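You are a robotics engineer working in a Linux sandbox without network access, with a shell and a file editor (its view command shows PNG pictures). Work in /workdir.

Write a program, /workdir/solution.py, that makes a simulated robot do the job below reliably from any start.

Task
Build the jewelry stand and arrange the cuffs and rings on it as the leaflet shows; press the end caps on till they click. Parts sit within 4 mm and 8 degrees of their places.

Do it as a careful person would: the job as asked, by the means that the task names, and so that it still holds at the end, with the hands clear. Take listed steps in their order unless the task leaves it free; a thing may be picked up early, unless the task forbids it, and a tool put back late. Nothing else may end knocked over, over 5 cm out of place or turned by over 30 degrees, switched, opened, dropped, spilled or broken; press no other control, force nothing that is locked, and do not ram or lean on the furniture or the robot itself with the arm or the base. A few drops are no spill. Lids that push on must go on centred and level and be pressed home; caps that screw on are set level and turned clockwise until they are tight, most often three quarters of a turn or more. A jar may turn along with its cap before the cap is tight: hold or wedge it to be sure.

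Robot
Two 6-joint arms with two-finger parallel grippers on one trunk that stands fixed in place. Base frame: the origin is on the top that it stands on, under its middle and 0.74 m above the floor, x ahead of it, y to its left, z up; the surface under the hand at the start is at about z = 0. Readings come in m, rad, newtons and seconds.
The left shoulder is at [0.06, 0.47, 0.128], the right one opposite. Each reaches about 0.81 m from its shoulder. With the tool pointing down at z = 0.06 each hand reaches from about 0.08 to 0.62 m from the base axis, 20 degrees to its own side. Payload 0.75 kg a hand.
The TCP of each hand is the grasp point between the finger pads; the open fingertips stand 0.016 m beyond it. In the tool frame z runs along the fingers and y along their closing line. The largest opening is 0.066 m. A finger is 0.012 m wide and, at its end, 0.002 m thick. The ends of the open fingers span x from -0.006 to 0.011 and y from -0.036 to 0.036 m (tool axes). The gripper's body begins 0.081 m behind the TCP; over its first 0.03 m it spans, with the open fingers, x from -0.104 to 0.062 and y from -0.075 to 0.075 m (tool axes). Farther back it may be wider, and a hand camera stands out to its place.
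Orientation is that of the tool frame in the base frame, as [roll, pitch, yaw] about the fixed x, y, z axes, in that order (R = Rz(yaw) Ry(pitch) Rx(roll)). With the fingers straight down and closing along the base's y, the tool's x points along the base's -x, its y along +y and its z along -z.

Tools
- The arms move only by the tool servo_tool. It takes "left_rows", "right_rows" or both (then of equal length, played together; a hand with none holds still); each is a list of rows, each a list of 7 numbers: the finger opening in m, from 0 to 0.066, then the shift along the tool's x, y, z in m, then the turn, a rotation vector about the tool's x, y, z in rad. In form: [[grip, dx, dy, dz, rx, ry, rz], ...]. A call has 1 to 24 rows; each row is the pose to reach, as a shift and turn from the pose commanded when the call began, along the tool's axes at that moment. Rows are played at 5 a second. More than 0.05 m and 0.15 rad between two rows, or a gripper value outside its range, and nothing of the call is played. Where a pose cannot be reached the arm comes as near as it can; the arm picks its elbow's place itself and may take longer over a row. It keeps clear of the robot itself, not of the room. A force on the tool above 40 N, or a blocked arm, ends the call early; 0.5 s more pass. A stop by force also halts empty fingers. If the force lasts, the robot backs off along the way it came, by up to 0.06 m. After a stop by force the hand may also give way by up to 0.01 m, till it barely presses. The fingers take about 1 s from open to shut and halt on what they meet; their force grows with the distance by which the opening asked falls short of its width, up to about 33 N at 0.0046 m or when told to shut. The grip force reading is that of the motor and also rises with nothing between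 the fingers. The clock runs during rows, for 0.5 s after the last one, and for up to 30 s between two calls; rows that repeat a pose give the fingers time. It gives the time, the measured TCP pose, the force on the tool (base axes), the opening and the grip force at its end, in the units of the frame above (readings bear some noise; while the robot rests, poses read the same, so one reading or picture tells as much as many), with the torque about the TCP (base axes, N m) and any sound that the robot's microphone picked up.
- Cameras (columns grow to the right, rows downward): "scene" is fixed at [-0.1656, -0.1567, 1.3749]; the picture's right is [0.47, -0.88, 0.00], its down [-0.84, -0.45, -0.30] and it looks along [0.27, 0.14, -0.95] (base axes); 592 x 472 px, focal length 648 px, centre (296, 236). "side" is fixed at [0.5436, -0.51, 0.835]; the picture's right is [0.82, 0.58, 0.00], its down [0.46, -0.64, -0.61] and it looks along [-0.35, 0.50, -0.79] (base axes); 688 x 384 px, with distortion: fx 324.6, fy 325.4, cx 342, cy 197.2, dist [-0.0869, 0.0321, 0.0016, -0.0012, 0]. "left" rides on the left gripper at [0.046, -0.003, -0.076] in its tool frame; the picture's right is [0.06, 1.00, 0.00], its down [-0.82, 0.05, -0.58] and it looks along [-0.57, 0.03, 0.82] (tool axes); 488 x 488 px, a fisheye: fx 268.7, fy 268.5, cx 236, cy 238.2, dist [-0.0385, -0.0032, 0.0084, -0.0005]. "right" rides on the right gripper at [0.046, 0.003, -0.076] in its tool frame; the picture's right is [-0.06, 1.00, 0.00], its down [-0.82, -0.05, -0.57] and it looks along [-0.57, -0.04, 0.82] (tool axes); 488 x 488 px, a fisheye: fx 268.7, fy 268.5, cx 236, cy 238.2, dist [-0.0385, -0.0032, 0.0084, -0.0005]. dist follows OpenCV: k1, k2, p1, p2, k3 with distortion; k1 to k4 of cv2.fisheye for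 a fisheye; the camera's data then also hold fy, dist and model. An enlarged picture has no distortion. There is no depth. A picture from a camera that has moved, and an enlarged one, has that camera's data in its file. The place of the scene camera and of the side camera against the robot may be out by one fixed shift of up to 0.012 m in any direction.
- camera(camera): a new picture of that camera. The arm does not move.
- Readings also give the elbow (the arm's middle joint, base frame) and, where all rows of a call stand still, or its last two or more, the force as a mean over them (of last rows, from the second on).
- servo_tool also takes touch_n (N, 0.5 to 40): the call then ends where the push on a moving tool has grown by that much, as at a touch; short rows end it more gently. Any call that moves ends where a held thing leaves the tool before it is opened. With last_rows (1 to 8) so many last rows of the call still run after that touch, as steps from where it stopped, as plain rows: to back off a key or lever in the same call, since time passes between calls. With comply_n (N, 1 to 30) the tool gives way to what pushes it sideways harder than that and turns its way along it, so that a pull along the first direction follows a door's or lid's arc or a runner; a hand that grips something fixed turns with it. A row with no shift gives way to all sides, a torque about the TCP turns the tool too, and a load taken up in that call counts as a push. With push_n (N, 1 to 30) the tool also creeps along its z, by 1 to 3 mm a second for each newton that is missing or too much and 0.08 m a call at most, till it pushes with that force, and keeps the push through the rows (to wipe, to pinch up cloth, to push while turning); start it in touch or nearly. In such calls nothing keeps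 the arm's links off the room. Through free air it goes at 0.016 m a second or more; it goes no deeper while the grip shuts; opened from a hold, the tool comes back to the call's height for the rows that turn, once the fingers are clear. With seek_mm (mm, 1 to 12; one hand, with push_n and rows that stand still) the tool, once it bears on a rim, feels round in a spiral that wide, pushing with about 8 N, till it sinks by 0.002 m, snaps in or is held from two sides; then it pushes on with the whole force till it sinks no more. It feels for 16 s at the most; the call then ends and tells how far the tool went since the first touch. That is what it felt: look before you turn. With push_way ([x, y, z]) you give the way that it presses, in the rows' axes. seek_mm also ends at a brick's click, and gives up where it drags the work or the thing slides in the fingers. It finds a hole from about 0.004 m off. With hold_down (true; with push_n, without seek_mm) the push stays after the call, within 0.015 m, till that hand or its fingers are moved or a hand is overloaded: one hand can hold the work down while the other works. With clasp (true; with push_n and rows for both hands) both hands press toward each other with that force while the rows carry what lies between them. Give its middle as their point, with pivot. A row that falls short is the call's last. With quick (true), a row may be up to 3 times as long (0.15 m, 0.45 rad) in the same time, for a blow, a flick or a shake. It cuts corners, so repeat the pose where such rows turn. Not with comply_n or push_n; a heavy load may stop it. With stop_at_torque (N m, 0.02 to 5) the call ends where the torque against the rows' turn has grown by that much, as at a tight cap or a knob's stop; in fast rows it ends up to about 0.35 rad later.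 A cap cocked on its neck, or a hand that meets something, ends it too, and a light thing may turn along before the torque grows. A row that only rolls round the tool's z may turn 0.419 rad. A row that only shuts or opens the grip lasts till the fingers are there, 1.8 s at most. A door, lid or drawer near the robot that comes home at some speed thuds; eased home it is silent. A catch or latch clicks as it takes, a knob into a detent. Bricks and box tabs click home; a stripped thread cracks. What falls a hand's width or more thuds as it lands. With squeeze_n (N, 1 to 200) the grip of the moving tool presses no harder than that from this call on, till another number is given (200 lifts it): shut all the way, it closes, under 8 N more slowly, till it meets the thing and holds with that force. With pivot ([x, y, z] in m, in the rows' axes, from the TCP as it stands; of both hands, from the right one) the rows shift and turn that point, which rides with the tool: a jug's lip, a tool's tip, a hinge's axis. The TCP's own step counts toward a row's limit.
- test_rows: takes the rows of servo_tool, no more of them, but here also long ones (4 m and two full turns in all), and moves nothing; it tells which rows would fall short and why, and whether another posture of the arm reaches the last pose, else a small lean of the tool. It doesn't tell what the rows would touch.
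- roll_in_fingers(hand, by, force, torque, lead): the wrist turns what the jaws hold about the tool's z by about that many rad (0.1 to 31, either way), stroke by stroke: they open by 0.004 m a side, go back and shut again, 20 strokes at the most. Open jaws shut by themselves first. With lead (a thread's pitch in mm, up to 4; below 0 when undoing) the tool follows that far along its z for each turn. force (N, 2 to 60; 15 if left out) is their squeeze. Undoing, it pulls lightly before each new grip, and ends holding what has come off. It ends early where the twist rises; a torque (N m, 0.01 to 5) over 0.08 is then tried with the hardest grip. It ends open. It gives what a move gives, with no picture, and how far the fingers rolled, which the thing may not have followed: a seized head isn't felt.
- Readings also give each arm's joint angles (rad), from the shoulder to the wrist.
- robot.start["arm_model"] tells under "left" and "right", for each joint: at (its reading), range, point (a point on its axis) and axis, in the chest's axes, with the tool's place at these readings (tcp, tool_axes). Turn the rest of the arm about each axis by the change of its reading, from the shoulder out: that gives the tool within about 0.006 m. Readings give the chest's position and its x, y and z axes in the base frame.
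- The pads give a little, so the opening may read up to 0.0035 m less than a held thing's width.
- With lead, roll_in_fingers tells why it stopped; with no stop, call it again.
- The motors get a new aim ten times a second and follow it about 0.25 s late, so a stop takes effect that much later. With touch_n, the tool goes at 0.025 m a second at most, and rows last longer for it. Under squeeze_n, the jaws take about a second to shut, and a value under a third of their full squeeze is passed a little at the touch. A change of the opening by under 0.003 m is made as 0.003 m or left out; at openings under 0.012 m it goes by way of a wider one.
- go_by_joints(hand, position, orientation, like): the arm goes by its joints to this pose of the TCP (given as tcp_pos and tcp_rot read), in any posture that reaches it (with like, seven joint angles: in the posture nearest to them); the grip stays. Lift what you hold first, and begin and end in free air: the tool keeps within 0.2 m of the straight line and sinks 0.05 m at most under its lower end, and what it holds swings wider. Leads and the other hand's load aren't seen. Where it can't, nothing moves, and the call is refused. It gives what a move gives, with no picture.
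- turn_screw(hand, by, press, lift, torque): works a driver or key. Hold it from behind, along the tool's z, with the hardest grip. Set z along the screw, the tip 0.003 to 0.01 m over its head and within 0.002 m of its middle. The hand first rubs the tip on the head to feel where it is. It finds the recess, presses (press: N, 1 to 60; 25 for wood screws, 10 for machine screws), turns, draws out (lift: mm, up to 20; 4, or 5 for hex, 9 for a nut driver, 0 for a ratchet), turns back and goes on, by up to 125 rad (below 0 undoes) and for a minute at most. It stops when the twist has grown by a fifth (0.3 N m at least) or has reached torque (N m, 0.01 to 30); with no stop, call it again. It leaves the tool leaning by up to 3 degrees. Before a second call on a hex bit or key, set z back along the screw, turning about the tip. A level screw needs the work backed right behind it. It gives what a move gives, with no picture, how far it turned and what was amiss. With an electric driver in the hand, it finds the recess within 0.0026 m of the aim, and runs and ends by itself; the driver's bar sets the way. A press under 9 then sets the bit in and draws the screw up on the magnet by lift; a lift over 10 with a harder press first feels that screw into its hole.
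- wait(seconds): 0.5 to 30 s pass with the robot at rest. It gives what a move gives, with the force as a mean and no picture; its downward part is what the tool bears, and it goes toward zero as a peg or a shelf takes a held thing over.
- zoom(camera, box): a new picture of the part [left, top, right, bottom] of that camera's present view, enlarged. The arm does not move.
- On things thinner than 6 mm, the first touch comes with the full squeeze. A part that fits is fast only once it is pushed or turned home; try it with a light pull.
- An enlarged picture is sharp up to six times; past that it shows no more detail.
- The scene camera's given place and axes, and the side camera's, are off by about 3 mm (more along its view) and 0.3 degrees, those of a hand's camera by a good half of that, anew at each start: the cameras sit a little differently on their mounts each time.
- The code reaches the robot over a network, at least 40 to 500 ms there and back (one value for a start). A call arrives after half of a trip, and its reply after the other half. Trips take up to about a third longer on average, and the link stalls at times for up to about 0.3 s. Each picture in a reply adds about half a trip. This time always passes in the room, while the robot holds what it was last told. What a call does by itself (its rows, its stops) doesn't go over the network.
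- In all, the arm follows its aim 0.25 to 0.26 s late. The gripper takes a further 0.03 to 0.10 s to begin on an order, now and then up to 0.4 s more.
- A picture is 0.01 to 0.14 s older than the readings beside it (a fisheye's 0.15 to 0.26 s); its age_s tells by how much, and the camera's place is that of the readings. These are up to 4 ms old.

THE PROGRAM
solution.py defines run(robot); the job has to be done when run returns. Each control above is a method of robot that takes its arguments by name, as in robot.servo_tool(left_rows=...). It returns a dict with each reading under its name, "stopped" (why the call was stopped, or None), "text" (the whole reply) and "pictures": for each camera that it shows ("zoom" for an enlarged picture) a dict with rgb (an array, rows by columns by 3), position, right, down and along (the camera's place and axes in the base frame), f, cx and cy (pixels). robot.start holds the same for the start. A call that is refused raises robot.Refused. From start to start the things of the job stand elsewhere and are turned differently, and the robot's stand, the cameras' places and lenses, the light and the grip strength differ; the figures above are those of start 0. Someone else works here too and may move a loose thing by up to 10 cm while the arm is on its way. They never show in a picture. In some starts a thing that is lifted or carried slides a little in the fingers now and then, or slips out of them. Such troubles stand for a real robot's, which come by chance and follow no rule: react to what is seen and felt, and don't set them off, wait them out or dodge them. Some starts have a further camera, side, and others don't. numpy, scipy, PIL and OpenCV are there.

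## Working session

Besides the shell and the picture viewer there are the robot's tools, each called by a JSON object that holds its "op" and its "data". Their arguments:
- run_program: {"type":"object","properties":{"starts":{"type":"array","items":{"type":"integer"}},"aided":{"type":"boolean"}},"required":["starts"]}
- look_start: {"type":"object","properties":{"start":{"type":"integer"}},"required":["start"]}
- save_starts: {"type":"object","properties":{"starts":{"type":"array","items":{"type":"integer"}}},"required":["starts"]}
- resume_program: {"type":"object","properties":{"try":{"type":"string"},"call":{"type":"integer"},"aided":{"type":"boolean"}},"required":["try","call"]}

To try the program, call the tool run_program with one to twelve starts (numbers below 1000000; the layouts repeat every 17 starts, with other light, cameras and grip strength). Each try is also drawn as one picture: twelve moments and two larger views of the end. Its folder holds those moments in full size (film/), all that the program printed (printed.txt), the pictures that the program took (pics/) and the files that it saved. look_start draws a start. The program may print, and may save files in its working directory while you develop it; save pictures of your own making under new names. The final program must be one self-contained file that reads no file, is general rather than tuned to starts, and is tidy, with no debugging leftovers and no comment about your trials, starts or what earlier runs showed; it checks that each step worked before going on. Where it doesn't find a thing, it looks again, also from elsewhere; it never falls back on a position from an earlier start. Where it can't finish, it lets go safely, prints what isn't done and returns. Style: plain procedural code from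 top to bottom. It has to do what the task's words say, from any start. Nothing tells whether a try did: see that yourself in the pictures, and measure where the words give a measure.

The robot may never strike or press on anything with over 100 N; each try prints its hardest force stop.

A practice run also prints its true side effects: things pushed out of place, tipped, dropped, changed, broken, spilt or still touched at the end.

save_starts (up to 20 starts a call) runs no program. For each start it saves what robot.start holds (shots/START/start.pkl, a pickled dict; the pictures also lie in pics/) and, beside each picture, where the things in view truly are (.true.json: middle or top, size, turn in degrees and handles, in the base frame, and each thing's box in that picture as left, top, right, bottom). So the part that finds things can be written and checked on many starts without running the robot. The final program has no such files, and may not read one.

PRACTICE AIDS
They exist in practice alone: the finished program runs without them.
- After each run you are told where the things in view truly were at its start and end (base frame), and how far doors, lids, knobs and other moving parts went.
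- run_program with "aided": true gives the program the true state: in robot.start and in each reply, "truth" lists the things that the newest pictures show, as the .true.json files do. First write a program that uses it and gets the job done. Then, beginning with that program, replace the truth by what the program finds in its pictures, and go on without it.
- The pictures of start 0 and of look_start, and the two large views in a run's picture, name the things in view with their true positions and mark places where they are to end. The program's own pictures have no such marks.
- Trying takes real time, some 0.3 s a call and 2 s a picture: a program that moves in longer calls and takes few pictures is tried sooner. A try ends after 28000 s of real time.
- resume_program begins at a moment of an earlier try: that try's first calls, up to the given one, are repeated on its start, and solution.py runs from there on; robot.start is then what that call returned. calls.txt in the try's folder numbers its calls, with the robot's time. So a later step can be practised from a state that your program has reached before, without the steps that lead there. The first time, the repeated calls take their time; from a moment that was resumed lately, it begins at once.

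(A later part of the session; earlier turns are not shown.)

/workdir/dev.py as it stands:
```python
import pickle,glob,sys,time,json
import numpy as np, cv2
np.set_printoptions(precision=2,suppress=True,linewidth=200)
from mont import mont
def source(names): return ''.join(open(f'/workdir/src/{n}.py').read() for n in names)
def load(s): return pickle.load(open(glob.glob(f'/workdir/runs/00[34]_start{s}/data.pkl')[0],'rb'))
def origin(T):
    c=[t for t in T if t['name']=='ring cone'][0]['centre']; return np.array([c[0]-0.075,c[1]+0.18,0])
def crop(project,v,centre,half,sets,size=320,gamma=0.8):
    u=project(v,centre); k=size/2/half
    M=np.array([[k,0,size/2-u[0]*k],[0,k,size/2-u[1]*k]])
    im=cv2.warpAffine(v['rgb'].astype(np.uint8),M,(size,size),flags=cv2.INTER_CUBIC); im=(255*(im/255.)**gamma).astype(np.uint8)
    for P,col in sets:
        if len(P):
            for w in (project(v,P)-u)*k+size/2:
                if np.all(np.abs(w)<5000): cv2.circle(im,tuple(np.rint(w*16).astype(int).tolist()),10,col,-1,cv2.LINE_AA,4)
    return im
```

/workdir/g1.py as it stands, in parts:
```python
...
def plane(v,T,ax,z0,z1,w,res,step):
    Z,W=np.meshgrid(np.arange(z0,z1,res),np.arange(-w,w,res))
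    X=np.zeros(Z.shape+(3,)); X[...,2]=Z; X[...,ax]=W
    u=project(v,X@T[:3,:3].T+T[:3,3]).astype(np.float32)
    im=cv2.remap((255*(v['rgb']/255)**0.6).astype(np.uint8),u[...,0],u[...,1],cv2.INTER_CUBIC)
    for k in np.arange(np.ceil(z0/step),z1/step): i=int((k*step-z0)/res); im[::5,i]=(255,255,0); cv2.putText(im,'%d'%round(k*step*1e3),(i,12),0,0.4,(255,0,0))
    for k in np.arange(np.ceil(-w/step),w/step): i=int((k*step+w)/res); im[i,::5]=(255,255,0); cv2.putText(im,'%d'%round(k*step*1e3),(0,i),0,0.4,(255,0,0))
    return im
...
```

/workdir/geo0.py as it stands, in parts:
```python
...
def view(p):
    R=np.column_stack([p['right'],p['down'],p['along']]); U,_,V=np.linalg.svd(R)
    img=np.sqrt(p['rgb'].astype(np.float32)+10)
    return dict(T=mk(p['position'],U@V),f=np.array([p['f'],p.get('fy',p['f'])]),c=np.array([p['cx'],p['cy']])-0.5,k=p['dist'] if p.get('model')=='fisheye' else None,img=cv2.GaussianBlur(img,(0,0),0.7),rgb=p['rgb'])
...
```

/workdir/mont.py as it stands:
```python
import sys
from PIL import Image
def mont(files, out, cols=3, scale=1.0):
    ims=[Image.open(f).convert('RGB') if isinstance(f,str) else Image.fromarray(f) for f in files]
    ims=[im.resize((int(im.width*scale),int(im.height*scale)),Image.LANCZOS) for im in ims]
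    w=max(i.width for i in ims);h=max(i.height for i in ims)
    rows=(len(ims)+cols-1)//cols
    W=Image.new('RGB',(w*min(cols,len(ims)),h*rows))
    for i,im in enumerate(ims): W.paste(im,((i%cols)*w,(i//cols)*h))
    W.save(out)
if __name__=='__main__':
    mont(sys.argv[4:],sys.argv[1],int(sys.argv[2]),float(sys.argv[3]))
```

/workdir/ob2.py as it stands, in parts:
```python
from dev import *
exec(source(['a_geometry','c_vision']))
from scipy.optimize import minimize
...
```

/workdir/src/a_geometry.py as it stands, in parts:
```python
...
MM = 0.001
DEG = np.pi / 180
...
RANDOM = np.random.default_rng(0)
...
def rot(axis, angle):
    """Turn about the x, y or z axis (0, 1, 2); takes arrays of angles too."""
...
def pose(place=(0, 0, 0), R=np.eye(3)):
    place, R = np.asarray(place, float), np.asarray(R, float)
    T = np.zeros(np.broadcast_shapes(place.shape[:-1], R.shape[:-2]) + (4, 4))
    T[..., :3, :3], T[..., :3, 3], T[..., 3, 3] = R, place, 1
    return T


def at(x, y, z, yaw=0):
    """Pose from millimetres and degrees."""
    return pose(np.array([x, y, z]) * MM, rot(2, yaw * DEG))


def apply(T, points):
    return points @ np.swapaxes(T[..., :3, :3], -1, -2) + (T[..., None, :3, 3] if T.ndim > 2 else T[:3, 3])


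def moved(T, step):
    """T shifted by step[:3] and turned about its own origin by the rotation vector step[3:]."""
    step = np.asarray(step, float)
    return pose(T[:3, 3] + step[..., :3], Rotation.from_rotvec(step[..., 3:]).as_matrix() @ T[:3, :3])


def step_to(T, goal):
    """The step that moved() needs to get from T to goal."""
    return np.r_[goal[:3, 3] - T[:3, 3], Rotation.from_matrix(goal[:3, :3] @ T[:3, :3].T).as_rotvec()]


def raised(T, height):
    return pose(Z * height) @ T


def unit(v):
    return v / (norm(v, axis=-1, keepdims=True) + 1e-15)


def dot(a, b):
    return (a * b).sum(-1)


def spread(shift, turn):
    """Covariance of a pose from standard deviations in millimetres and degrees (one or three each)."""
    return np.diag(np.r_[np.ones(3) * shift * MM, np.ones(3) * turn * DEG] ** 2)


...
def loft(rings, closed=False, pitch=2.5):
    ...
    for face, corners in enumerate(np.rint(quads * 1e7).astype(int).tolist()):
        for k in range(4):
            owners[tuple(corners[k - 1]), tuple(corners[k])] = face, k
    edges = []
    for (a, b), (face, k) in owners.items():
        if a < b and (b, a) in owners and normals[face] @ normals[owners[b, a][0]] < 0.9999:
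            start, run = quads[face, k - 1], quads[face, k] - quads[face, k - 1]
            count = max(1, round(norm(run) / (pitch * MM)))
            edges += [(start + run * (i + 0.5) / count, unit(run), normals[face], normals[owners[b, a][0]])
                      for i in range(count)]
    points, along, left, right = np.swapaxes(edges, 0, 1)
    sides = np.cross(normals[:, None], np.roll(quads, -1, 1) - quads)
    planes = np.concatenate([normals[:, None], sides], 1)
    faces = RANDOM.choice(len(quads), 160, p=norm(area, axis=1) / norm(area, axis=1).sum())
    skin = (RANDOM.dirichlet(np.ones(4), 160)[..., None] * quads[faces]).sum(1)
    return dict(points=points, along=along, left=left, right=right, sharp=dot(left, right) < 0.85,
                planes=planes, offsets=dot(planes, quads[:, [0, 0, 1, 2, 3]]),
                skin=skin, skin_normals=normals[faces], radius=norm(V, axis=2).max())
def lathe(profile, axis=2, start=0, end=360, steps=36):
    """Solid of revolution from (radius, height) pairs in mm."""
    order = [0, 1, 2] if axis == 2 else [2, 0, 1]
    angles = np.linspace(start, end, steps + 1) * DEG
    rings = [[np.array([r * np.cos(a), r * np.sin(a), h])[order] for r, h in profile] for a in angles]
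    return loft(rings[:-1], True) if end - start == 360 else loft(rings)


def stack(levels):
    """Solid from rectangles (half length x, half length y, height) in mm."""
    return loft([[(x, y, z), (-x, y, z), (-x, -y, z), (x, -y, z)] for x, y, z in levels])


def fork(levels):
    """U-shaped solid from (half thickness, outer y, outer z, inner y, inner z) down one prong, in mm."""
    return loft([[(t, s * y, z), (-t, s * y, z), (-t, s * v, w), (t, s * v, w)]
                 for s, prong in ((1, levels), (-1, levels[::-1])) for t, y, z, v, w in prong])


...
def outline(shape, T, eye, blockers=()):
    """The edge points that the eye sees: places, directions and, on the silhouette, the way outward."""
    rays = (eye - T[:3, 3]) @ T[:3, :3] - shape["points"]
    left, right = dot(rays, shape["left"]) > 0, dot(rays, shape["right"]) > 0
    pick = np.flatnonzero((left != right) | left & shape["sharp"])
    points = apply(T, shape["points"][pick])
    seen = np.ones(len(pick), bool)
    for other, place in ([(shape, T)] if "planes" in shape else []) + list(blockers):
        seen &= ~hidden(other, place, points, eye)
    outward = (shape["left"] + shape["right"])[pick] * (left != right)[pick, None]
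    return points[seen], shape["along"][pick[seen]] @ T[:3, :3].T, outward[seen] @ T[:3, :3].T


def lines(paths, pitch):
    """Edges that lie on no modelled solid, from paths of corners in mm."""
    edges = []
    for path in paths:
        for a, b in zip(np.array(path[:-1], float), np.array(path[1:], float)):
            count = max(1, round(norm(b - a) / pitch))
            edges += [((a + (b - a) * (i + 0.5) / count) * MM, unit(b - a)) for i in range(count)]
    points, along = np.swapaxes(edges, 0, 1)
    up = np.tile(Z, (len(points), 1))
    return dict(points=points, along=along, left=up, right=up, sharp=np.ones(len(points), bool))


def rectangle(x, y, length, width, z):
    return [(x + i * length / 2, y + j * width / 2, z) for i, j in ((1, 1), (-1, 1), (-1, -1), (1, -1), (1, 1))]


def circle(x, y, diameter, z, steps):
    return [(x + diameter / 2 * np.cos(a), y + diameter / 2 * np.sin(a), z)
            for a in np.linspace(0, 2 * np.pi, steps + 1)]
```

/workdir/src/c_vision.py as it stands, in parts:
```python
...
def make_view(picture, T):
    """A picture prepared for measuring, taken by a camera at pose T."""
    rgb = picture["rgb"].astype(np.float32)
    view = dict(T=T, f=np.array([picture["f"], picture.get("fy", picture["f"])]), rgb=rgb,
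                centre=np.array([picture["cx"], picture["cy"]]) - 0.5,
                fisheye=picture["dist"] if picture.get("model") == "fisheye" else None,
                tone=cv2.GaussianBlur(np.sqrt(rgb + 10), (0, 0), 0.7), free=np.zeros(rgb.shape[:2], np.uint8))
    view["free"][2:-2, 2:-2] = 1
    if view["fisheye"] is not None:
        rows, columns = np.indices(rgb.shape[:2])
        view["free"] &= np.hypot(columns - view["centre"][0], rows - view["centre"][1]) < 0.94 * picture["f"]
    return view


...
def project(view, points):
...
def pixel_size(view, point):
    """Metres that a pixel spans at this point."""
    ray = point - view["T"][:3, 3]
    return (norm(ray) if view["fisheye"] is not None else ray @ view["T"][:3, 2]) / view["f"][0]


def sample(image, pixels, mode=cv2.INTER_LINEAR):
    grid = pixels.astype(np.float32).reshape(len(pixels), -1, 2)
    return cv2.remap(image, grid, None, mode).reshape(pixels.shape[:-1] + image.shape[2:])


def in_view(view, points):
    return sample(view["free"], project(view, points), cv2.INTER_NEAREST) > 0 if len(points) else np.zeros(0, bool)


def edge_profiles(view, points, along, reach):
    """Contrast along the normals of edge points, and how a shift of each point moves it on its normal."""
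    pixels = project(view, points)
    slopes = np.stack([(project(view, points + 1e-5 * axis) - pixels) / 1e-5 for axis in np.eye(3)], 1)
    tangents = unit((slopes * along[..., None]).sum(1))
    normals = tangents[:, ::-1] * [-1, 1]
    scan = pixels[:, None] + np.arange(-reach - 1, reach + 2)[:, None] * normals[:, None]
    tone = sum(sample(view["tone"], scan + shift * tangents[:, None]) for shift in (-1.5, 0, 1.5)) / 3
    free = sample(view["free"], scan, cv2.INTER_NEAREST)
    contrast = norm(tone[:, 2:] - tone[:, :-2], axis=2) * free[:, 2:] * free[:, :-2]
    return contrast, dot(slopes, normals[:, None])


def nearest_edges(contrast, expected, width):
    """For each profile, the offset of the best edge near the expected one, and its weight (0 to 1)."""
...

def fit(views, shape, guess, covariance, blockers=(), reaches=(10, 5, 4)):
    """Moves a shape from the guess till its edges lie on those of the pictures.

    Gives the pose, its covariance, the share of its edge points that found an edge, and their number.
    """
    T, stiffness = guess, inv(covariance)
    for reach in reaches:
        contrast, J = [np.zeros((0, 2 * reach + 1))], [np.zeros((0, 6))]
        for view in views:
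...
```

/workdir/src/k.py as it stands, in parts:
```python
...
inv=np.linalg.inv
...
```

```bash
cd /workdir/src && python3 - <<'EOF'
s=open('a_geometry.py').read()
s=s.replace("""            edges += [(start + run * (i + 0.5) / count, unit(run), normals[face], normals[owners[b, a][0]])
""","""            edges += [(start + run * (i + 0.5) / count, run / count, normals[face], normals[owners[b, a][0]])
""")
s=s.replace("edges += [((a + (b - a) * (i + 0.5) / count) * MM, unit(b - a)) for i in range(count)]\n    points, along = np.swapaxes(edges, 0, 1)","edges += [(a + (b - a) * (i + 0.5) / count, (b - a) / count) for i in range(count)]\n    points, along = np.swapaxes(edges, 0, 1) * MM")
s=s.replace("The edge points that the eye sees: places, directions and, on the silhouette, the way outward.","The bits of edge that the eye sees: middles, spans and, on the silhouette, the way outward.")
open('a_geometry.py','w').write(s)
EOF
cat > b_world.py <<'EOF'

# -------------------------------------------------------------------------------------- the world

def solid(x, y, z, size, R=np.eye(3)):
    """An obstacle in mm: a box of three half sizes, or a cylinder of radius and half length."""
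    return pose(np.array([x, y, z]) * MM, R), np.array(size) * MM


def ground_block(x, y, length, width, top):
    return solid(x, y, top / 2, (length / 2, width / 2, top / 2))


PLATE_TOP, POCKET_FLOOR, STAND_X = 29, 14, 35
BLOCKS = [(0, 0, 150, 230, PLATE_TOP), (75, 227.5, 60, 125, 27), (75, -207.5, 40, 100, 27)]
GROUND = [ground_block(72.5, 0, 521, 776, 9)] + [ground_block(*block) for block in BLOCKS]
GROUND += [ground_block(x, y, 8, 12, 13) for x in (-30.5, 1.2) for y in (185.2, 305.3)]
LEAFLET = pose(np.array([129, 0, 9]) * MM, rot(1, 29 * DEG)) @ at(10, 0, 170)
CONE_POCKETS = [(75, -180), (75, -235), (-42, -25), (-42, -80)]
UPRIGHT_POCKETS = [(75, 190), (75, 265), (STAND_X, 86), (STAND_X, -86)]
FIXTURE = lines(
    [rectangle(*block) for block in BLOCKS] + [rectangle(72.5, 0, 509, 764, 9)]
    + [rectangle(x, y, 37.6, 17.6, 27 if abs(y) > 115 else PLATE_TOP) for x, y in UPRIGHT_POCKETS]
    + [circle(x, y, 16.2, PLATE_TOP, 16) for x, y in CONE_POCKETS[2:]] + [circle(-36, 60, 52.6, PLATE_TOP, 36)], 5)
SCREENS = [(stack([(length / 2 - 1, width / 2 - 1, 9), (length / 2 - 1, width / 2 - 1, top - 0.2)]), at(x, y, 0))
           for x, y, length, width, top in BLOCKS] + [(stack([(12, 215, -170), (12, 215, 175)]), LEAFLET)]

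ON_SIDE, ON_FACE, OVER = rot(0, np.pi / 2), rot(1, np.pi / 2), rot(0, np.pi)
HALF_TURN = [np.eye(3), rot(2, np.pi)]
ROUND = list(rot(2, np.arange(24) * 15 * DEG))

# Each kind of part: its shape, its hull as obstacles, the ways it can lie (with the range and step of
# its heading in degrees), and the turns that leave it the same.
KINDS = dict(
    upright=dict(shape=fork([(7.9, 17.9, 54.9, 7.2, 54.9), (7.9, 17.9, 52.7, 5, 52.7),
                             (7.9, 17.9, -53.7, 5, 22.9), (7.9, 16.7, -54.9, 5, 22.9)]),
                 hull=[solid(0, 0, 0, (8, 18, 55))], same=HALF_TURN,
                 lies=[(np.eye(3), 180, 10), (ON_FACE, 360, 6), (ON_SIDE, 360, 6), (OVER, 180, 10)]),
    bar=dict(shape=lathe([(0, -92.7), (3.9, -92.7), (3.9, -76), (16, -76), (16, 76), (3.9, 76), (3.9, 92.7),
                          (0, 92.7)], axis=0),
             hull=[solid(0, 0, 0, (16, 76), ON_FACE), solid(0, 0, 0, (4, 93), ON_FACE)],
             same=[R @ S for R in rot(0, np.arange(24) * 15 * DEG) for S in HALF_TURN], lies=[(np.eye(3), 180, 4)]),
    cap=dict(shape=stack([(0, 0, 7), (10.7, 20.7, 7), (10.7, 20.7, -7), (8.4, 18.4, -7), (8.4, 18.4, 3), (0, 0, 3)]),
             hull=[solid(0, 0, 0, (11, 21, 7))], same=HALF_TURN,
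             lies=[(np.eye(3), 180, 10), (OVER, 180, 10), (ON_FACE, 360, 12), (ON_SIDE, 360, 15)]),
    cuff=dict(shape=lathe([(28, -7.8), (28, 7.8), (25.5, 7.8), (25.5, -7.8)], axis=0, start=-43, end=223, steps=38),
              hull=[solid(0, 0, 0, (28, 8), ON_FACE)], same=HALF_TURN,
              lies=[(np.eye(3), 180, 7.5), (ON_FACE, 360, 15), (OVER, 180, 7.5)]),
    cone=dict(shape=lathe([(0, -33), (6.5, -33), (7.5, -32), (7.5, 11), (1.9, 33), (0, 33)], steps=24),
              hull=[solid(0, 0, 0, (7.5, 33))], same=ROUND, lies=[(np.eye(3), 1, 1), (ON_FACE, 360, 10)]),
    ring=dict(shape=lathe([(10.9, -4.5), (10.9, 4.5), (9.1, 4.5), (9.1, -4.5)]),
              hull=[solid(0, 0, 0, (11, 4.5))], same=ROUND + [R @ OVER for R in ROUND],
              lies=[(np.eye(3), 1, 1), (ON_FACE, 180, 15)]),
    dish=dict(shape=lathe([(0, -13), (25, -13), (25, 12.3), (22, 12.3), (22, -9.5), (0, -9.5)]),
              hull=[solid(0, 0, 0, (25, 13))], same=ROUND,
              lies=[(np.eye(3), 1, 1), (OVER, 1, 1), (ON_FACE, 360, 15)]))

# Each colour: a path in the plane of (red against green, yellow against blue), its width, and the
# range of its brightness against that of the mat.
COLOURS = dict(
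    walnut=([(0.27, 0.25), (0.48, 0.6)], 0.07, (0.0, 1.6)),
    velvet=([(0.28, 0.0), (0.8, 0.0)], 0.08, (0.3, 1.6)),
    gold=([(0.0, 0.3), (0.14, 0.62), (0.24, 0.8), (0.4, 1.35)], 0.08, (0.0, 9)),
    teal=([(-0.35, -0.17), (-1.4, -0.7)], 0.12, (0.0, 9)),
    green=([(-0.25, -0.05), (-0.45, 0.15), (-0.85, 0.2)], 0.1, (0.0, 9)),
    red=([(0.5, 0.15), (0.9, 0.45), (1.4, 0.65)], 0.13, (0.0, 9)),
    pink=([(0.14, 0.02), (0.6, 0.13)], 0.06, (0.8, 9)),
    black=([(-0.02, -0.12), (0.13, 0.16)], 0.06, (0.0, 0.65)),
    silver=([(-0.04, -0.1), (0.15, 0.22)], 0.06, (0.85, 9)))

# Name, kind and colour of the parts, the most striking ones first.
PARTS = [("bar", "bar", "velvet"), ("dish", "dish", "pink"), ("teal cuff", "cuff", "teal"),
         ("green ring", "ring", "green"), ("red ring", "ring", "red"),
         ("first upright", "upright", "walnut"), ("second upright", "upright", "walnut"),
         ("first cone", "cone", "walnut"), ("second cone", "cone", "walnut"),
         ("gold cuff", "cuff", "gold"), ("first cap", "cap", "gold"), ("second cap", "cap", "gold"),
         ("gold ring", "ring", "gold"), ("black cuff", "cuff", "black"),
         ("silver cuff", "cuff", "silver"), ("silver ring", "ring", "silver")]


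def distance(obstacle, points):
    """Signed distance of points from an obstacle."""
    T, size = obstacle
    d = np.abs((points - T[:3, 3]) @ T[:3, :3])
    if len(size) == 2:
        d = np.stack([np.hypot(d[..., 0], d[..., 1]), d[..., 2]], -1)
    d = d - size
    return norm(np.maximum(d, 0), axis=-1) + np.minimum(d.max(-1), 0)


def hull(part, T=None):
    return [((part["pose"] if T is None else T) @ place, size) for place, size in part["hull"]]


def ground_height(points):
    height = np.zeros(points.shape[:-1])
    for T, size in GROUND:
        height[(np.abs(points[..., :2] - T[:2, 3]) < size[:2]).all(-1)] = 2 * size[2]
    return height


def set_down(shape, T, height):
    """T shifted up or down so that the lowest point of the shape is at this height."""
    return raised(T, height - apply(T, shape["points"])[:, 2].min())


def settled(shape, T):
    """T tilted and lowered as the shape would come to rest on the steps of the ground."""
    points = shape["points"][::1 + len(shape["points"]) // 800]
    tilts = np.array([(0, 0, 0, a, b, 0) for a in (0, -1, 1, -2, 2) for b in (0, -1, 1, -2, 2)], float)
    for size in (8, 8, 4, 2, 1, 0.5):
        trials = moved(T, tilts * size * DEG)
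        places = apply(trials, points)
        lifts = (ground_height(places) - places[..., 2]).max(1)
        T = raised(trials[lifts.argmin()], lifts.min())
    return T

EOF
python3 - <<'EOF'
s=open('c_vision.py').read()
s=s.replace('''    """Contrast along the normals of edge points, and how a shift of each point moves it on its normal."""''','''    """Contrast across bits of edge, how a shift moves each across itself, and its length in pixels."""''')
s=s.replace("""    tangents = unit((slopes * along[..., None]).sum(1))
""","""    spans = (slopes * along[..., None]).sum(1)
    tangents = unit(spans)
""")
s=s.replace("return contrast, dot(slopes, normals[:, None])","return contrast, dot(slopes, normals[:, None]), norm(spans, axis=1)")
i=s.index('def fit(')
s=s[:i]+'''def fit(view, shape, guess, covariance, blockers=(), reaches=(10, 5, 4)):
    """Moves a shape from the guess till its edges lie on those of the picture.

    Gives the pose, its covariance, the share of its visible edges that were found, and their length.
    """
    T, stiffness = guess, inv(covariance)
    for reach in reaches:
        points, along, _ = outline(shape, T, view["T"][:3, 3], blockers)
        seen = in_view(view, points)
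        if seen.sum() < 8:
            return dict(pose=guess, covariance=covariance, support=0.0, length=0.0)
        contrast, slopes, spans = edge_profiles(view, points[seen], along[seen], reach)
        J = np.c_[slopes, np.cross(points[seen] - T[:3, 3], slopes)]
        shares = np.minimum(spans, 6) / np.minimum(spans, 6).sum()
        back, step = step_to(T, guess), np.zeros(6)
        if reach > 5:
            reward = cv2.GaussianBlur(contrast ** 2 / (contrast ** 2 + 1.5), (0, 1), reach / 14)
            cloud = inv(stiffness + J.T @ (J * shares[:, None]) * 16 / reach ** 2)
            for _ in range(7):
                trials = np.r_[[step], RANDOM.multivariate_normal(step, cloud, 600, method="cholesky")]
                offsets = np.clip(np.rint(trials @ J.T).astype(int) + reach, 0, 2 * reach)
                scores = 60 * reward[np.arange(len(J)), offsets] @ shares
                best = trials[np.argsort(dot((trials - back) @ stiffness, trials - back) / 2 - scores)[:20]]
                step, cloud = best[0], 0.3 * cloud + 0.9 * np.cov(best.T)
        trust = shares * min(300, spans.sum() / 2)
        for width in (2.0, 1.5, 1.0, 1.0):
            offsets, weights = nearest_edges(contrast, J @ step, width)
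            information = stiffness + J.T @ (J * (trust * weights)[:, None])
            step = np.linalg.solve(information, stiffness @ back + J.T @ (trust * weights * offsets))
        T = moved(T, step)
    return dict(pose=T, covariance=inv(information), support=weights @ shares,
                length=spans.sum() * pixel_size(view, T[:3, 3]))


def onto_level(view, pixels, height):
    """Where the rays of pixels meet a level plane."""
    d = (np.asarray(pixels, float) - view["centre"]) / view["f"]
    if view["fisheye"] is not None:
        r = angle = norm(d, axis=-1, keepdims=True) + 1e-9
        for _ in range(4):
            angle = r / np.polyval([*view["fisheye"][::-1], 1], angle ** 2)
        d = d * np.tan(np.minimum(angle, 1.5)) / r
    rays = np.concatenate([d, np.ones_like(d[..., :1])], -1) @ view["T"][:3, :3].T
    return view["T"][:3, 3] + rays * (height - view["T"][2, 3]) / np.minimum(rays[..., 2:], -1e-6)


def mat_brightness(view):
    """How bright the mat is, or would be, in this picture."""
    rows, columns = np.nonzero(view["free"][::12, ::12])
    places = onto_level(view, np.c_[columns, rows] * 12, 5 * MM)
    height = ground_height(places)
    ratios = view["rgb"][rows * 12, columns * 12].mean(1) / np.where(height > 0, 1, 2.3)
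    near = (height < 10 * MM) & (places[:, 0] < 0.12) & (places[:, 0] > -0.4) & (np.abs(places[:, 1]) < 0.5)
    return np.median(ratios[near]) if near.sum() > 20 else 75.0


def likeness(rgb, colour, level):
    """How well each pixel matches a colour (0 to 1); level is the brightness of the mat."""
    path, width, (low, high) = COLOURS[colour]
    log = np.log(rgb + 12)
    hue = np.stack([log[..., 0] - log[..., 1], (log[..., 0] + log[..., 1]) / 2 - log[..., 2]], -1)
    squares = []
    for a, b in zip(np.float32(path[:-1]), np.float32(path[1:])):
        share = np.clip((hue - a) @ (b - a) / ((b - a) @ (b - a)), 0, 1)
        squares.append(((hue - a - share[..., None] * (b - a)) ** 2).sum(-1))
    bright = rgb.mean(-1) / level + 0.01
    off = np.log(np.clip(bright, low, high) / bright) / 0.2
    match = np.exp(-0.5 * (np.min(squares, 0) / width ** 2 + off ** 2))
    return np.maximum(match, 0.6 * (rgb[..., 1] > 240)) if colour in ("gold", "silver") else match


def edge_maps(tone):
    """For eight directions of the normal: how surely an edge runs there (0 to 1)."""
    gx, gy = cv2.Sobel(tone, -1, 1, 0) / 4, cv2.Sobel(tone, -1, 0, 1) / 4
    xx, xy, yy = dot(gx, gx), dot(gx, gy), dot(gy, gy)
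    maps = []
    for angle in np.arange(8) * np.pi / 8:
        excess = np.maximum((xx - yy) * np.cos(2 * angle) + 2 * xy * np.sin(2 * angle), 0)
        maps.append(cv2.GaussianBlur(excess ** 2 / ((excess + 1.5) * (xx + yy + 0.01)), (0, 0), 1.0))
    return np.array(maps, np.float32)


def edge_bins(view, points, along):
    spans = project(view, points + along / 2) - project(view, points - along / 2)
    return np.rint(np.arctan2(spans[:, 0], -spans[:, 1]) * 8 / np.pi).astype(int) % 8, norm(spans, axis=1)


def skin_and_margin(view, shape, T, points, outward):
    """Pixels on the shape, and pixels just outside its silhouette."""
    eye, rim = view["T"][:3, 3], norm(outward, axis=1) > 0
    skin = apply(T, shape["skin"])
    skin = skin[dot(shape["skin_normals"] @ T[:3, :3].T, unit(eye - skin)) > 0.2]
    rays = unit(points[rim] - eye)
    away = unit(outward[rim] - rays * dot(rays, outward[rim])[:, None])
    return project(view, skin), project(view, points[rim] + 2.5 * MM * away)


def sweep(view, part, centre, span):
    """Tries every way that the part can lie within span of a place; gives poses, the best ones first."""
    shape, eye = part["shape"], view["T"][:3, 3]
    cell = max(0.7 * MM, shape["radius"] / 40)
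    scale = max(1.0, cell / pixel_size(view, centre))
    slide = int(span / pixel_size(view, centre) / scale) + 1
    half = slide + int(1.5 * shape["radius"] / pixel_size(view, centre) / scale) + 6
    middle = project(view, centre)
    size = int(round(2 * half * scale))
    grid = middle + (np.indices((size, size)).transpose(2, 1, 0) + 0.5 - size / 2)
    rgb, free = [cv2.resize(sample(view[key], grid).astype(np.float32), (2 * half, 2 * half),
                            interpolation=cv2.INTER_AREA) for key in ("rgb", "free")]
    free = cv2.erode(free, np.ones((5, 5))) > 0.99
    maps = np.r_[edge_maps(np.sqrt(rgb + 10)), [likeness(rgb, part["colour"], view["level"])]] * free
    windows = np.lib.stride_tricks.sliding_window_view(maps.astype(np.float32), (2 * slide, 2 * slide), (1, 2))

    def gather(layers, pixels):
        index = np.clip(np.rint((pixels - middle) / scale).astype(int) + half - slide, 0, 2 * (half - slide))
        return windows[layers, index[:, 1], index[:, 0]].mean(0) if len(index) else 0

    found = []
    for way, (R, turn, pitch) in enumerate(part["lies"]):
        for heading in np.arange(0, turn, pitch) * DEG:
            T = set_down(shape, pose(centre, rot(2, heading) @ R), ground_height(centre))
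            T[:3, 3] = onto_level(view, middle, T[2, 3])
            points, along, outward = outline(shape, T, eye)
            bins, spans = edge_bins(view, points, along)
            weights = np.cumsum(spans * np.where(norm(outward, axis=1) > 0, 1, 0.5))
            pick = np.searchsorted(weights, (np.arange(70) + 0.5) / 70 * weights[-1])
            skin, margin = skin_and_margin(view, shape, T, points[pick], outward[pick])
            score = gather(bins[pick], project(view, points[pick]))
            score = score + 0.4 * gather(8, skin[:30]) - 0.25 * gather(8, margin[::2])
            row, column = np.unravel_index(score.argmax(), score.shape)
            T[:3, 3] = onto_level(view, middle + (np.array([column, row]) + 0.5 - slide) * scale, T[2, 3])
            found.append((score.max(), way, T))
    found.sort(key=lambda entry: -entry[0])
    ways = [entry[1] for entry in found]
    return [T for rank, (score, way, T) in enumerate(found)
            if (rank < 2 or way not in ways[:rank]) and score > 0.75 * found[0][0]]


def judge(view, part, result):
    """Adds to a fit how well its colour matches, and one figure of merit for edges and colour."""
    points, _, outward = outline(part["shape"], result["pose"], view["T"][:3, 3])
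    matches = []
    for pixels in skin_and_margin(view, part["shape"], result["pose"], points, outward):
        pixels = pixels[sample(view["free"], pixels, cv2.INTER_NEAREST) > 0] if len(pixels) else pixels
        matches.append(likeness(sample(view["rgb"], pixels), part["colour"], view["level"]).mean()
                       if len(pixels) else 0.0)
    plenty = result["length"] / (result["length"] + part["shape"]["radius"])
    merit = result["support"] * plenty * (0.4 + 0.6 * matches[0] - 0.15 * matches[1])
    return dict(result, colour=matches[0], merit=merit)


def fit_lying(view, part, T):
    """Fits a part that lies near T, level on the ground or tilted on one of its steps."""
    shape, middle = part["shape"], project(view, T[:3, 3])
    results = []
    heights = np.unique(ground_height(apply(T, shape["points"] * 1.1)))
    for height in heights:
        guess = set_down(shape, T, height)
        guess[:3, 3] = onto_level(view, middle, guess[2, 3])
        result = fit(view, shape, guess, spread(np.array([3, 3, 0.5]), np.array([0.5, 0.5, 8])), reaches=(7, 4))
        places = apply(result["pose"], shape["points"] * 0.9)
        if (ground_height(places) - places[:, 2]).max() < 2 * MM:
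            results.append(judge(view, part, result))
    if len(heights) > 1:
        guess = T
        for _ in range(2):
            guess = settled(shape, guess)
            guess[:3, 3] = onto_level(view, middle, guess[2, 3])
            result = fit(view, shape, guess, spread(np.array([3, 3, 1.5]), np.array([5, 5, 8])), reaches=(7, 4))
            results.append(judge(view, part, result))
            guess, middle = result["pose"], project(view, result["pose"][:3, 3])
    return max(results, key=lambda result: result["merit"], default=None)


def unexplained_edges(view, known):
    """Edge strength over the work area, without the fixture and the parts that are known."""
    tone = view["tone"]
    strength = dot(*[cv2.Sobel(tone, -1, 1, 0) / 4] * 2) + dot(*[cv2.Sobel(tone, -1, 0, 1) / 4] * 2)
    strength = strength / (strength + 3) * cv2.erode(view["free"], np.ones((5, 5)))
    pixels = np.indices(strength[::4, ::4].shape).transpose(1, 2, 0)[..., ::-1] * 4
    places = onto_level(view, pixels, 15 * MM)
    weight = in_work_area(places) * np.where(ground_height(places) > 28 * MM, 0.3, 1.0)
    strength *= cv2.resize(weight, strength.shape[::-1], interpolation=cv2.INTER_NEAREST)
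    for part in known:
        blank_out(view, strength, part)
    return strength


def blank_out(view, image, part):
    corners = cv2.convexHull(project(view, apply(part["pose"], part["shape"]["points"] * 1.05)).astype(np.int32))
    cv2.fillConvexPoly(image, corners, 0)
    cv2.polylines(image, [corners], True, 0, 5)


def search(view, wanted, known):
    """Looks for the wanted parts all over a picture and notes the pose of those that it finds."""
    edges, known = unexplained_edges(view, known), list(known)
    small = cv2.resize(view["rgb"], None, fx=0.5, fy=0.5, interpolation=cv2.INTER_AREA)
    for part in wanted:
        radius, best = part["shape"]["radius"], None
        match = likeness(small, part["colour"], view["level"])
        evidence = match * cv2.resize(cv2.dilate(edges, np.ones((3, 3))), match.shape[::-1])
        middle = onto_level(view, np.array(edges.shape[::-1]) / 2, 0)
        size = radius / pixel_size(view, middle) / 2
        evidence = cv2.GaussianBlur(evidence, (0, 0), 0.6 * size)
        strongest = evidence.max()
        for _ in range(10):
            row, column = np.unravel_index(evidence.argmax(), evidence.shape)
            if evidence[row, column] <= 0.15 * strongest or best and best["merit"] > 0.5:
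                break
            cv2.circle(evidence, (int(column), int(row)), int(1.3 * size) + 1, 0, -1)
            centre = onto_level(view, [2 * column + 0.5, 2 * row + 0.5], 9 * MM + min(radius / 2, 20 * MM))
            for T in sweep(view, part, centre, 0.8 * radius + 3 * MM):
                result = fit_lying(view, part, T)
                if result and (not best or result["merit"] > best["merit"]) and not overlaps(part, result["pose"], known):
                    best = result
        part["found"] = best
        if best and best["merit"] > 0.25:
            part["pose"] = best["pose"]
            known.append(part)
            blank_out(view, edges, part)


def overlaps(part, T, others):
    points = apply(T, part["shape"]["points"][::5])
    return any((distance(obstacle, points) < 0.5 * MM).mean() > 0.2 for other in others for obstacle in hull(other))


def stitch(whole, zooms, T):
    """One large view from enlarged pictures of the same fixed camera."""
    scale = np.median([zoom["f"] for zoom in zooms]) / whole["f"]
    base = cv2.resize(whole["rgb"].astype(np.float32), None, fx=scale, fy=scale, interpolation=cv2.INTER_LINEAR)
    total, weight = base * 1e-3, np.full(base.shape[:2], 1e-3, np.float32)
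    for zoom in zooms:
        k = scale * whole["f"] / zoom["f"]
        shift = [scale * whole[c] - 0.5 - k * (zoom[c] - 0.5) for c in ("cx", "cy")]
        rows, columns = np.indices(zoom["rgb"].shape[:2])
        inset = np.minimum(np.minimum(rows, rows[::-1]), np.minimum(columns, columns[:, ::-1]))
        layers = np.dstack([zoom["rgb"], np.minimum(inset, 20)]).astype(np.float32)
        layers = cv2.warpAffine(layers, np.c_[k * np.eye(2), shift], base.shape[1::-1], flags=cv2.INTER_LINEAR)
        inner = layers[..., 3] > 10
        total += layers[..., :3] * layers[..., 3:] * (base[inner].mean(0) / layers[inner][:, :3].mean(0))
        weight += layers[..., 3]
    x, y, width, height = cv2.boundingRect((weight > 0.5).astype(np.uint8))
    box = np.s_[y:y + height, x:x + width]
    return make_view(dict(rgb=(total / weight[..., None])[box], f=scale * whole["f"], cx=scale * whole["cx"] - x,
                          cy=scale * whole["cy"] - y), T)

'''
s=s.replace('''< 0.94 * picture["f"]
    return view''','''< 0.94 * picture["f"]
    view["level"] = mat_brightness(view)
    return view''')
open('c_vision.py','w').write(s)
EOF
cd /workdir && cat > ts.py <<'EOF'
from dev import *
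exec(source(['a_geometry','b_world','c_vision']))
cams=pickle.load(open('ba.pkl','rb'))[1]
def in_work_area(p):
    b=p[...,:2]+O[:2]
    return (b[...,0]>-0.06)&(p[...,0]<np.where(np.abs(p[...,1])<0.22,0.122,0.25))&(np.abs(b[...,1])<0.58)&(norm(b,axis=-1)>0.055)&(norm(np.abs(b-[0.06,0])-[0,0.47],axis=-1)>0.115)
ims=[]; allp={}
for s in map(int,sys.argv[1:]):
    d=load(s); O=origin(d['truth']); t0=time.time()
    v=stitch(d['scene'],[t for t in d['tiles'] if t],cams[s])
    parts=[dict(KINDS[k],name=n,kind=k,colour=c,pose=None) for n,k,c in PARTS]
    search(v,parts,[])
    line=[]
    for p in parts:
        f=p['found']
        if f is None: line.append(p['name']+' NONE'); continue
        T=f['pose']; c=apply(T,np.array([0,0,0.004*(p['kind']=='cuff')]))
        cand=[t for t in d['truth'] if p['kind'] in t['name'].replace('earring','').replace('ring cone','cone') and (p['kind'] not in('cuff','ring') or p['colour'] in t['name'])]
        t=min(cand,key=lambda t:norm(np.array(t['centre'])-O-c)); e=(c-np.array(t['centre'])+O)*1e3
        tilt=np.degrees(np.arccos(np.clip(T[2,2],-1,1)))
        bad=norm(e)>2.5 or (p['kind']!='bar' and abs(tilt-t['tilt'])>5) or f['merit']<0.35
        if bad:
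            line.append('\n    %s m%.2f s%.2f c%.2f e%s tilt %.0f/%d'%(p['name'],f['merit'],f['support'],f['colour'],e.round(1),tilt,t['tilt']))
            if p['kind']!='cone': ims.append(crop(project,v,T[:3,3],max(30,p['shape']['radius']*1.3/pixel_size(v,T[:3,3])),[(outline(p['shape'],T,v['T'][:3,3])[0],(0,255,0))],240))
    print(s,'%.0fs'%(time.time()-t0),'lvl %.0f'%v['level'],' '.join('%.2f'%p['found']['merit'] for p in parts if p['found']),*line,flush=True)
    allp[s]=[(p['name'],p['pose']) for p in parts]
if ims: mont(ims[:24],'v/m.png',6)
pickle.dump(allp,open('found.pkl','wb'))
EOF
OMP_NUM_THREADS=1 OPENBLAS_NUM_THREADS=1 python3 ts.py 0 1 7 9 11
```

```text
0 8s lvl 78 0.52 0.70 0.70 0.36 0.58 0.58 0.62 0.34 0.28 0.58 0.61 0.63 0.60 0.54 0.48 0.65 
    dish m0.70 s0.88 c0.81 e[ 0.4  0.5 -0.7] tilt 179/0 
    first cone m0.34 s0.64 c0.57 e[-6.3  0.2 13. ] tilt 0/0 
    second cone m0.28 s0.53 c0.56 e[-1.4 -0.  13. ] tilt 0/0 
    second cap m0.63 s0.83 c0.76 e[ 1.   0.9 -5.2] tilt 9/12
1 9s lvl 81 0.59 0.60 0.77 0.51 0.62 0.63 0.60 0.30 0.29 0.60 0.63 0.67 0.59 0.62 0.48 0.66 
    dish m0.60 s0.70 c0.96 e[ 0.1  0.  -0.9] tilt 180/0 
    first cone m0.30 s0.54 c0.62 e[-1.3  0.1 13. ] tilt 0/0 
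    second cone m0.29 s0.54 c0.58 e[-1.4  0.3 13. ] tilt 0/0 
    second cap m0.67 s0.87 c0.80 e[-0.2  1.1 -0.9] tilt 8/0
7 8s lvl 89 0.54 0.68 0.65 0.37 0.55 0.55 0.52 0.49 0.45 0.70 0.68 0.74 0.69 0.48 0.48 0.77 
    dish m0.68 s0.82 c0.88 e[-0.4  0.1 -0.7] tilt 179/0 
    green ring m0.37 s0.70 c0.28 e[-0.3 -0.5 -1.4] tilt 148/34 
    first cone m0.49 s0.85 c0.86 e[-0.5  0.9 13. ] tilt 0/0 
    second cone m0.45 s0.80 c0.85 e[-0.7 -0.2 13. ] tilt 1/0 
    second cap m0.74 s0.89 c0.91 e[-1.6  1.5 -5.2] tilt 10/12
9 5s lvl 84 0.51 0.58 0.70 0.72 0.62 0.54 0.54 0.54 0.51 0.59 0.72 0.68 0.63 0.54 0.51 0.53 
    dish m0.58 s0.80 c0.68 e[-0.7  1.  -1.5] tilt 179/0 
    first cone m0.54 s0.86 c0.97 e[-0.6 -1.2 13. ] tilt 0/0 
    second cone m0.51 s0.83 c0.90 e[-0.4 -1.7 13. ] tilt 0/0 
    silver ring m0.53 s0.69 c0.99 e[489.9 271.9  14.9] tilt 91/0
11 6s lvl 92 0.59 0.72 0.68 0.66 0.42 0.55 0.53 0.39 0.37 0.66 0.69 0.53 0.66 0.57 0.54 0.79 
    dish m0.72 s0.98 c0.78 e[-0.2  0.  -1.5] tilt 179/0 
    first cone m0.39 s0.75 c0.60 e[-2.6  1.2 13. ] tilt 1/0 
    second cone m0.37 s0.74 c0.55 e[-2.5  1.5 13. ] tilt 2/0
```

```bash
cd /workdir/src && python3 - <<'EOF'
s=open('b_world.py').read()
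s=s.replace('''def ground_height(points):
    height = np.zeros(points.shape[:-1])
    for T, size in GROUND:
        height[(np.abs(points[..., :2] - T[:2, 3]) < size[:2]).all(-1)] = 2 * size[2]
''','''def ground_height(points):
    height = np.zeros(points.shape[:-1])
    for T, size in GROUND:
        height[(np.abs(points[..., :2] - T[:2, 3]) < size[:2] - MM).all(-1)] = 2 * size[2]
''')
s=s.replace("green=([(-0.25, -0.05), (-0.45, 0.15), (-0.85, 0.2)], 0.1, (0.0, 9))","green=([(-0.3, -0.1), (-0.3, 0.1), (-0.85, 0.2)], 0.12, (0.0, 9))")
s=s.replace('''CONE_POCKETS = [(75, -180), (75, -235), (-42, -25), (-42, -80)]
UPRIGHT_POCKETS = [(75, 190), (75, 265), (STAND_X, 86), (STAND_X, -86)]
''','''SOCKETS, CONE_HOLES, RECESS = [(STAND_X, 86), (STAND_X, -86)], [(-42, -25), (-42, -80)], (-36, 60)
UPRIGHT_STORE, CONE_STORE = [(75, 190), (75, 265)], [(75, -180), (75, -235)]
''')
s=s.replace('''    + [rectangle(x, y, 37.6, 17.6, 27 if abs(y) > 115 else PLATE_TOP) for x, y in UPRIGHT_POCKETS]
    + [circle(x, y, 16.2, PLATE_TOP, 16) for x, y in CONE_POCKETS[2:]] + [circle(-36, 60, 52.6, PLATE_TOP, 36)], 5)''','''    + [rectangle(x, y, 37.6, 17.6, PLATE_TOP) for x, y in SOCKETS]
    + [rectangle(x, y, 37.6, 17.6, 27) for x, y in UPRIGHT_STORE]
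    + [circle(x, y, 16.2, PLATE_TOP, 16) for x, y in CONE_HOLES] + [circle(*RECESS, 52.6, PLATE_TOP, 36)], 5)''')
s=s.replace('''                 hull=[solid(0, 0, 0, (8, 18, 55))], same=HALF_TURN,
''','''                 hull=[solid(0, 0, 0, (8, 18, 55))], same=HALF_TURN,
                 pockets=[at(x, y, POCKET_FLOOR + 55, 90) for x, y in UPRIGHT_STORE],
''')
s=s.replace('''same=ROUND, lies=[(np.eye(3), 1, 1), (ON_FACE, 360, 10)]),''','''same=ROUND, lies=[(np.eye(3), 1, 1), (ON_FACE, 360, 10)],
              pockets=[at(x, y, POCKET_FLOOR + 33) for x, y in CONE_STORE]),''')
open('b_world.py','w').write(s)
s=open('c_vision.py').read()
i=s.index('def judge(');j=s.index('def unexplained_edges')
s=s[:i]+'''def judge(view, part, result):
    """Adds to a fit its merit (how sure it is, 0 to 1) and its gain (how much of the picture it explains)."""
    points, _, outward = outline(part["shape"], result["pose"], view["T"][:3, 3])
    matches = []
    for pixels in skin_and_margin(view, part["shape"], result["pose"], points, outward):
        pixels = pixels[sample(view["free"], pixels, cv2.INTER_NEAREST) > 0] if len(pixels) else pixels
        matches.append(likeness(sample(view["rgb"], pixels), part["colour"], view["level"]).mean()
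                       if len(pixels) else 0.0)
    colour = 0.3 + 0.7 * matches[0] - 0.2 * matches[1]
    plenty = result["length"] / (result["length"] + part["shape"]["radius"])
    return dict(result, merit=result["support"] * plenty * colour,
                gain=(result["support"] - 0.35) * result["length"] * colour)


def fits_lying(view, part, T):
    """Fits of a part that lies near T: one for each level of the ground that it may rest on."""
    shape, results = part["shape"], []
    heights = np.unique(ground_height(apply(T, shape["points"] * 1.1)))
    for height in heights:
        guess, middle = set_down(shape, T, height), project(view, T[:3, 3])
        for _ in range(2 if len(heights) > 1 else 1):
            guess[:3, 3] = onto_level(view, middle, guess[2, 3])
            guess = settled(shape, guess) if len(heights) > 1 else guess
            guess[:3, 3] = onto_level(view, middle, guess[2, 3])
            result = fit(view, shape, guess, spread(np.array([3, 3, 0.4]), np.array([0.7, 0.7, 8])), SCREENS, (7, 4))
            guess, middle = result["pose"].copy(), project(view, result["pose"][:3, 3])
        results.append(judge(view, part, result))
    return results


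'''+s[j:]
i=s.index('        radius, best = part["shape"]["radius"], None');j=s.index('def overlaps')
s=s[:i]+'''        radius = part["shape"]["radius"]
        results = [judge(view, part, fit(view, part["shape"], T, spread(0.7, 2), SCREENS, (5, 4)))
                   for T in part.get("pockets", [])]
        match = likeness(small, part["colour"], view["level"])
        evidence = match * cv2.resize(cv2.dilate(edges, np.ones((3, 3))), match.shape[::-1])
        size = radius / pixel_size(view, onto_level(view, np.array(edges.shape[::-1]) / 2, 0)) / 2
        evidence = cv2.GaussianBlur(evidence, (0, 0), 0.6 * size)
        strongest = evidence.max()
        for attempt in range(12):
            row, column = np.unravel_index(evidence.argmax(), evidence.shape)
            good = any(result["merit"] > 0.45 for result in results)
            if evidence[row, column] <= (0.6 if good else 0.15) * strongest:
                break
            cv2.circle(evidence, (int(column), int(row)), int(1.3 * size) + 1, 0, -1)
            centre = onto_level(view, [2 * column + 0.5, 2 * row + 0.5], 9 * MM + min(radius / 2, 20 * MM))
            for T in sweep(view, part, centre, 0.8 * radius + 3 * MM):
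                results += fits_lying(view, part, T)
            results = [result for result in results if not overlaps(part, result["pose"], known)]
        least = max([0.25] + [0.7 * result["merit"] for result in results])
        results = [result for result in results if result["merit"] > least]
        if results:
            best = max(results, key=lambda result: result["gain"])
            part.update(pose=best["pose"], merit=best["merit"])
            known.append(part)
            blank_out(view, edges, part)


'''+s[j:]
open('c_vision.py','w').write(s)
s=open('../ts.py').read()
s=s.replace("f=p['found']\n        if f is None","f=p\n        if p['pose'] is None").replace("s%.2f c%.2f ","").replace("f['support'],f['colour'],","").replace("p['found']['merit'] for p in parts if p['found']","p['merit'] for p in parts if 'merit' in p").replace("0.122,0.25","0.122,0.2")
s=s.replace("abs(tilt-t['tilt'])>5","min(abs(tilt-t['tilt']),abs(180-tilt-t['tilt'])+99*(p['kind']!='ring'))>5").replace("if p['kind']!='cone': ims","ims")
s=s.replace("if ims: mont(ims[:24],'v/m.png',6)","if ims: mont(ims[:24],'v/m%s.png'%sys.argv[1],6)")
open('../ts.py','w').write(s)
EOF
cd /workdir; export OMP_NUM_THREADS=1 OPENBLAS_NUM_THREADS=1; python3 ts.py 0 1 2 3 4 5 6 7 8 > v/a.txt & python3 ts.py 9 10 11 12 13 14 15 16 > v/b.txt; wait; cat v/a.txt v/b.txt
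```

```text
0 12s lvl 78 0.50 0.60 0.69 0.43 0.55 0.61 0.57 0.39 0.38 0.56 0.60 0.56 0.58 0.51 0.46 0.61 
    second cap m0.56 e[ 0.1  1.4 -5. ] tilt 2/12
1 15s lvl 81 0.57 0.57 0.58 0.49 0.60 0.58 0.62 0.38 0.37 0.59 0.62 0.61 0.53 0.61 0.47 0.62 
    teal cuff m0.58 e[-3.  -0.8  4.6] tilt 153/13
2 18s lvl 81 0.61 0.67 0.60 0.51 0.57 0.53 0.40 0.38 0.53 0.67 0.68 0.56 0.49 0.33 0.62 bar NONE 
    silver cuff m0.33 e[255.7  54.7  29. ] tilt 179/0
3 13s lvl 63 0.59 0.70 0.57 0.54 0.63 0.60 0.50 0.40 0.39 0.69 0.59 0.51 0.59 0.46 0.50 0.55 
    silver ring m0.55 e[ 0.7 -0.5 -0.7] tilt 9/0
4 23s lvl 80 0.59 0.66 0.67 0.52 0.45 0.61 0.38 0.37 0.60 0.55 0.46 0.61 0.27 0.54 0.32 second upright NONE 
    second cap m0.46 e[1.  3.4 3.6] tilt 90/0 
    black cuff m0.27 e[ 1.5 -2.5 -6. ] tilt 12/0 
    silver ring m0.32 e[-63.7 460.4   5.2] tilt 77/0
5 22s lvl 82 0.50 0.60 0.46 0.53 0.58 0.52 0.31 0.38 0.38 0.55 0.54 0.28 0.67 0.46 0.46 0.49 
    second upright m0.31 e[ 0.6 -0.5  0.1] tilt 90/90 
    second cap m0.28 e[ 232.1 -137.    21.2] tilt 80/0 
    silver cuff m0.46 e[-71.3 359.5  -4.9] tilt 0/13 
    silver ring m0.49 e[-162.1  -50.9    5.9] tilt 93/0
6 15s lvl 92 0.58 0.55 0.62 0.55 0.60 0.59 0.58 0.40 0.37 0.63 0.68 0.51 0.56 0.51 0.49 0.65 
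    second cap m0.51 e[-2.4  3.   3.7] tilt 90/0 
    silver ring m0.65 e[-142.6  566.5    5.5] tilt 83/0
7 12s lvl 89 0.48 0.61 0.64 0.35 0.52 0.54 0.51 0.48 0.44 0.69 0.70 0.56 0.69 0.46 0.55 0.80 
    first cone m0.48 e[-0.5  0.9 13. ] tilt 0/0 
    second cone m0.44 e[-0.7 -0.2 13. ] tilt 1/0 
    second cap m0.56 e[-2.1  1.6 -5.1] tilt 3/12 
    silver cuff m0.55 e[182.6  69.   19.1] tilt 4/0
8 18s lvl 95 0.51 0.68 0.58 0.63 0.59 0.69 0.56 0.38 0.38 0.51 0.62 0.55 0.63 0.63 0.49 0.56 
    silver cuff m0.49 e[ 93.1 208.9  20.3] tilt 156/0
9 10s lvl 84 0.46 0.52 0.69 0.74 0.58 0.52 0.53 0.53 0.50 0.57 0.74 0.67 0.63 0.51 0.48 0.51 
    first cone m0.53 e[-0.6 -1.2 13. ] tilt 0/0 
    second cone m0.50 e[-0.4 -1.7 13. ] tilt 0/0
10 15s lvl 82 0.58 0.55 0.72 0.49 0.73 0.63 0.35 0.48 0.43 0.67 0.70 0.67 0.84 0.57 0.54 0.81 
    first cone m0.48 e[-0.5  1.  13. ] tilt 0/0 
    second cone m0.43 e[-0.6  0.4 13. ] tilt 1/0
11 12s lvl 92 0.56 0.63 0.67 0.70 0.37 0.52 0.51 0.39 0.36 0.64 0.68 0.55 0.64 0.55 0.52 0.79 
    first cone m0.39 e[-2.5  1.2 13. ] tilt 2/0 
    second cone m0.36 e[-2.5  1.5 13. ] tilt 2/0
12 15s lvl 94 0.52 0.66 0.74 0.44 0.60 0.70 0.59 0.38 0.38 0.63 0.65 0.53 0.67 0.57 0.50 0.47 
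    second upright m0.59 e[ 0.7  1.3 -3.1] tilt 89/87 
    first cone m0.38 e[-3.5  0.5 13. ] tilt 3/0 
    silver ring m0.47 e[-507.6  402.3   -3.1] tilt 91/0
13 16s lvl 82 0.52 0.62 0.78 0.51 0.50 0.58 0.50 0.39 0.38 0.63 0.71 0.49 0.74 0.54 0.41 0.36 
    second cap m0.49 e[-1.   0.9 -5. ] tilt 1/13 
    gold ring m0.74 e[ 1.6 -0.6 -1. ] tilt 20/0
14 20s lvl 83 0.53 0.63 0.64 0.54 0.63 0.64 0.40 0.39 0.59 0.69 0.51 0.68 0.53 0.44 0.39 second upright NONE 
    silver ring m0.39 e[-239.5  166.4    0.9] tilt 87/31
15 13s lvl 68 0.47 0.57 0.74 0.82 0.29 0.54 0.57 0.50 0.44 0.53 0.66 0.60 0.71 0.63 0.48 0.49 
    red ring m0.29 e[-0.6 -0.  -0.5] tilt 2/0 
    first cone m0.50 e[ 0.8  0.8 13. ] tilt 0/0 
    second cone m0.44 e[ 1.  -0.2 13. ] tilt 0/0
16 14s lvl 75 0.53 0.49 0.58 0.55 0.61 0.62 0.54 0.46 0.45 0.58 0.67 0.60 0.66 0.47 0.50 0.45 
    silver ring m0.45 e[-163.5  560.9    9.2] tilt 105/36
```

```bash
cd /workdir; python3 mont.py v/m.png 1 1 v/m0.png v/m9.png
```

```text
(no output)
```

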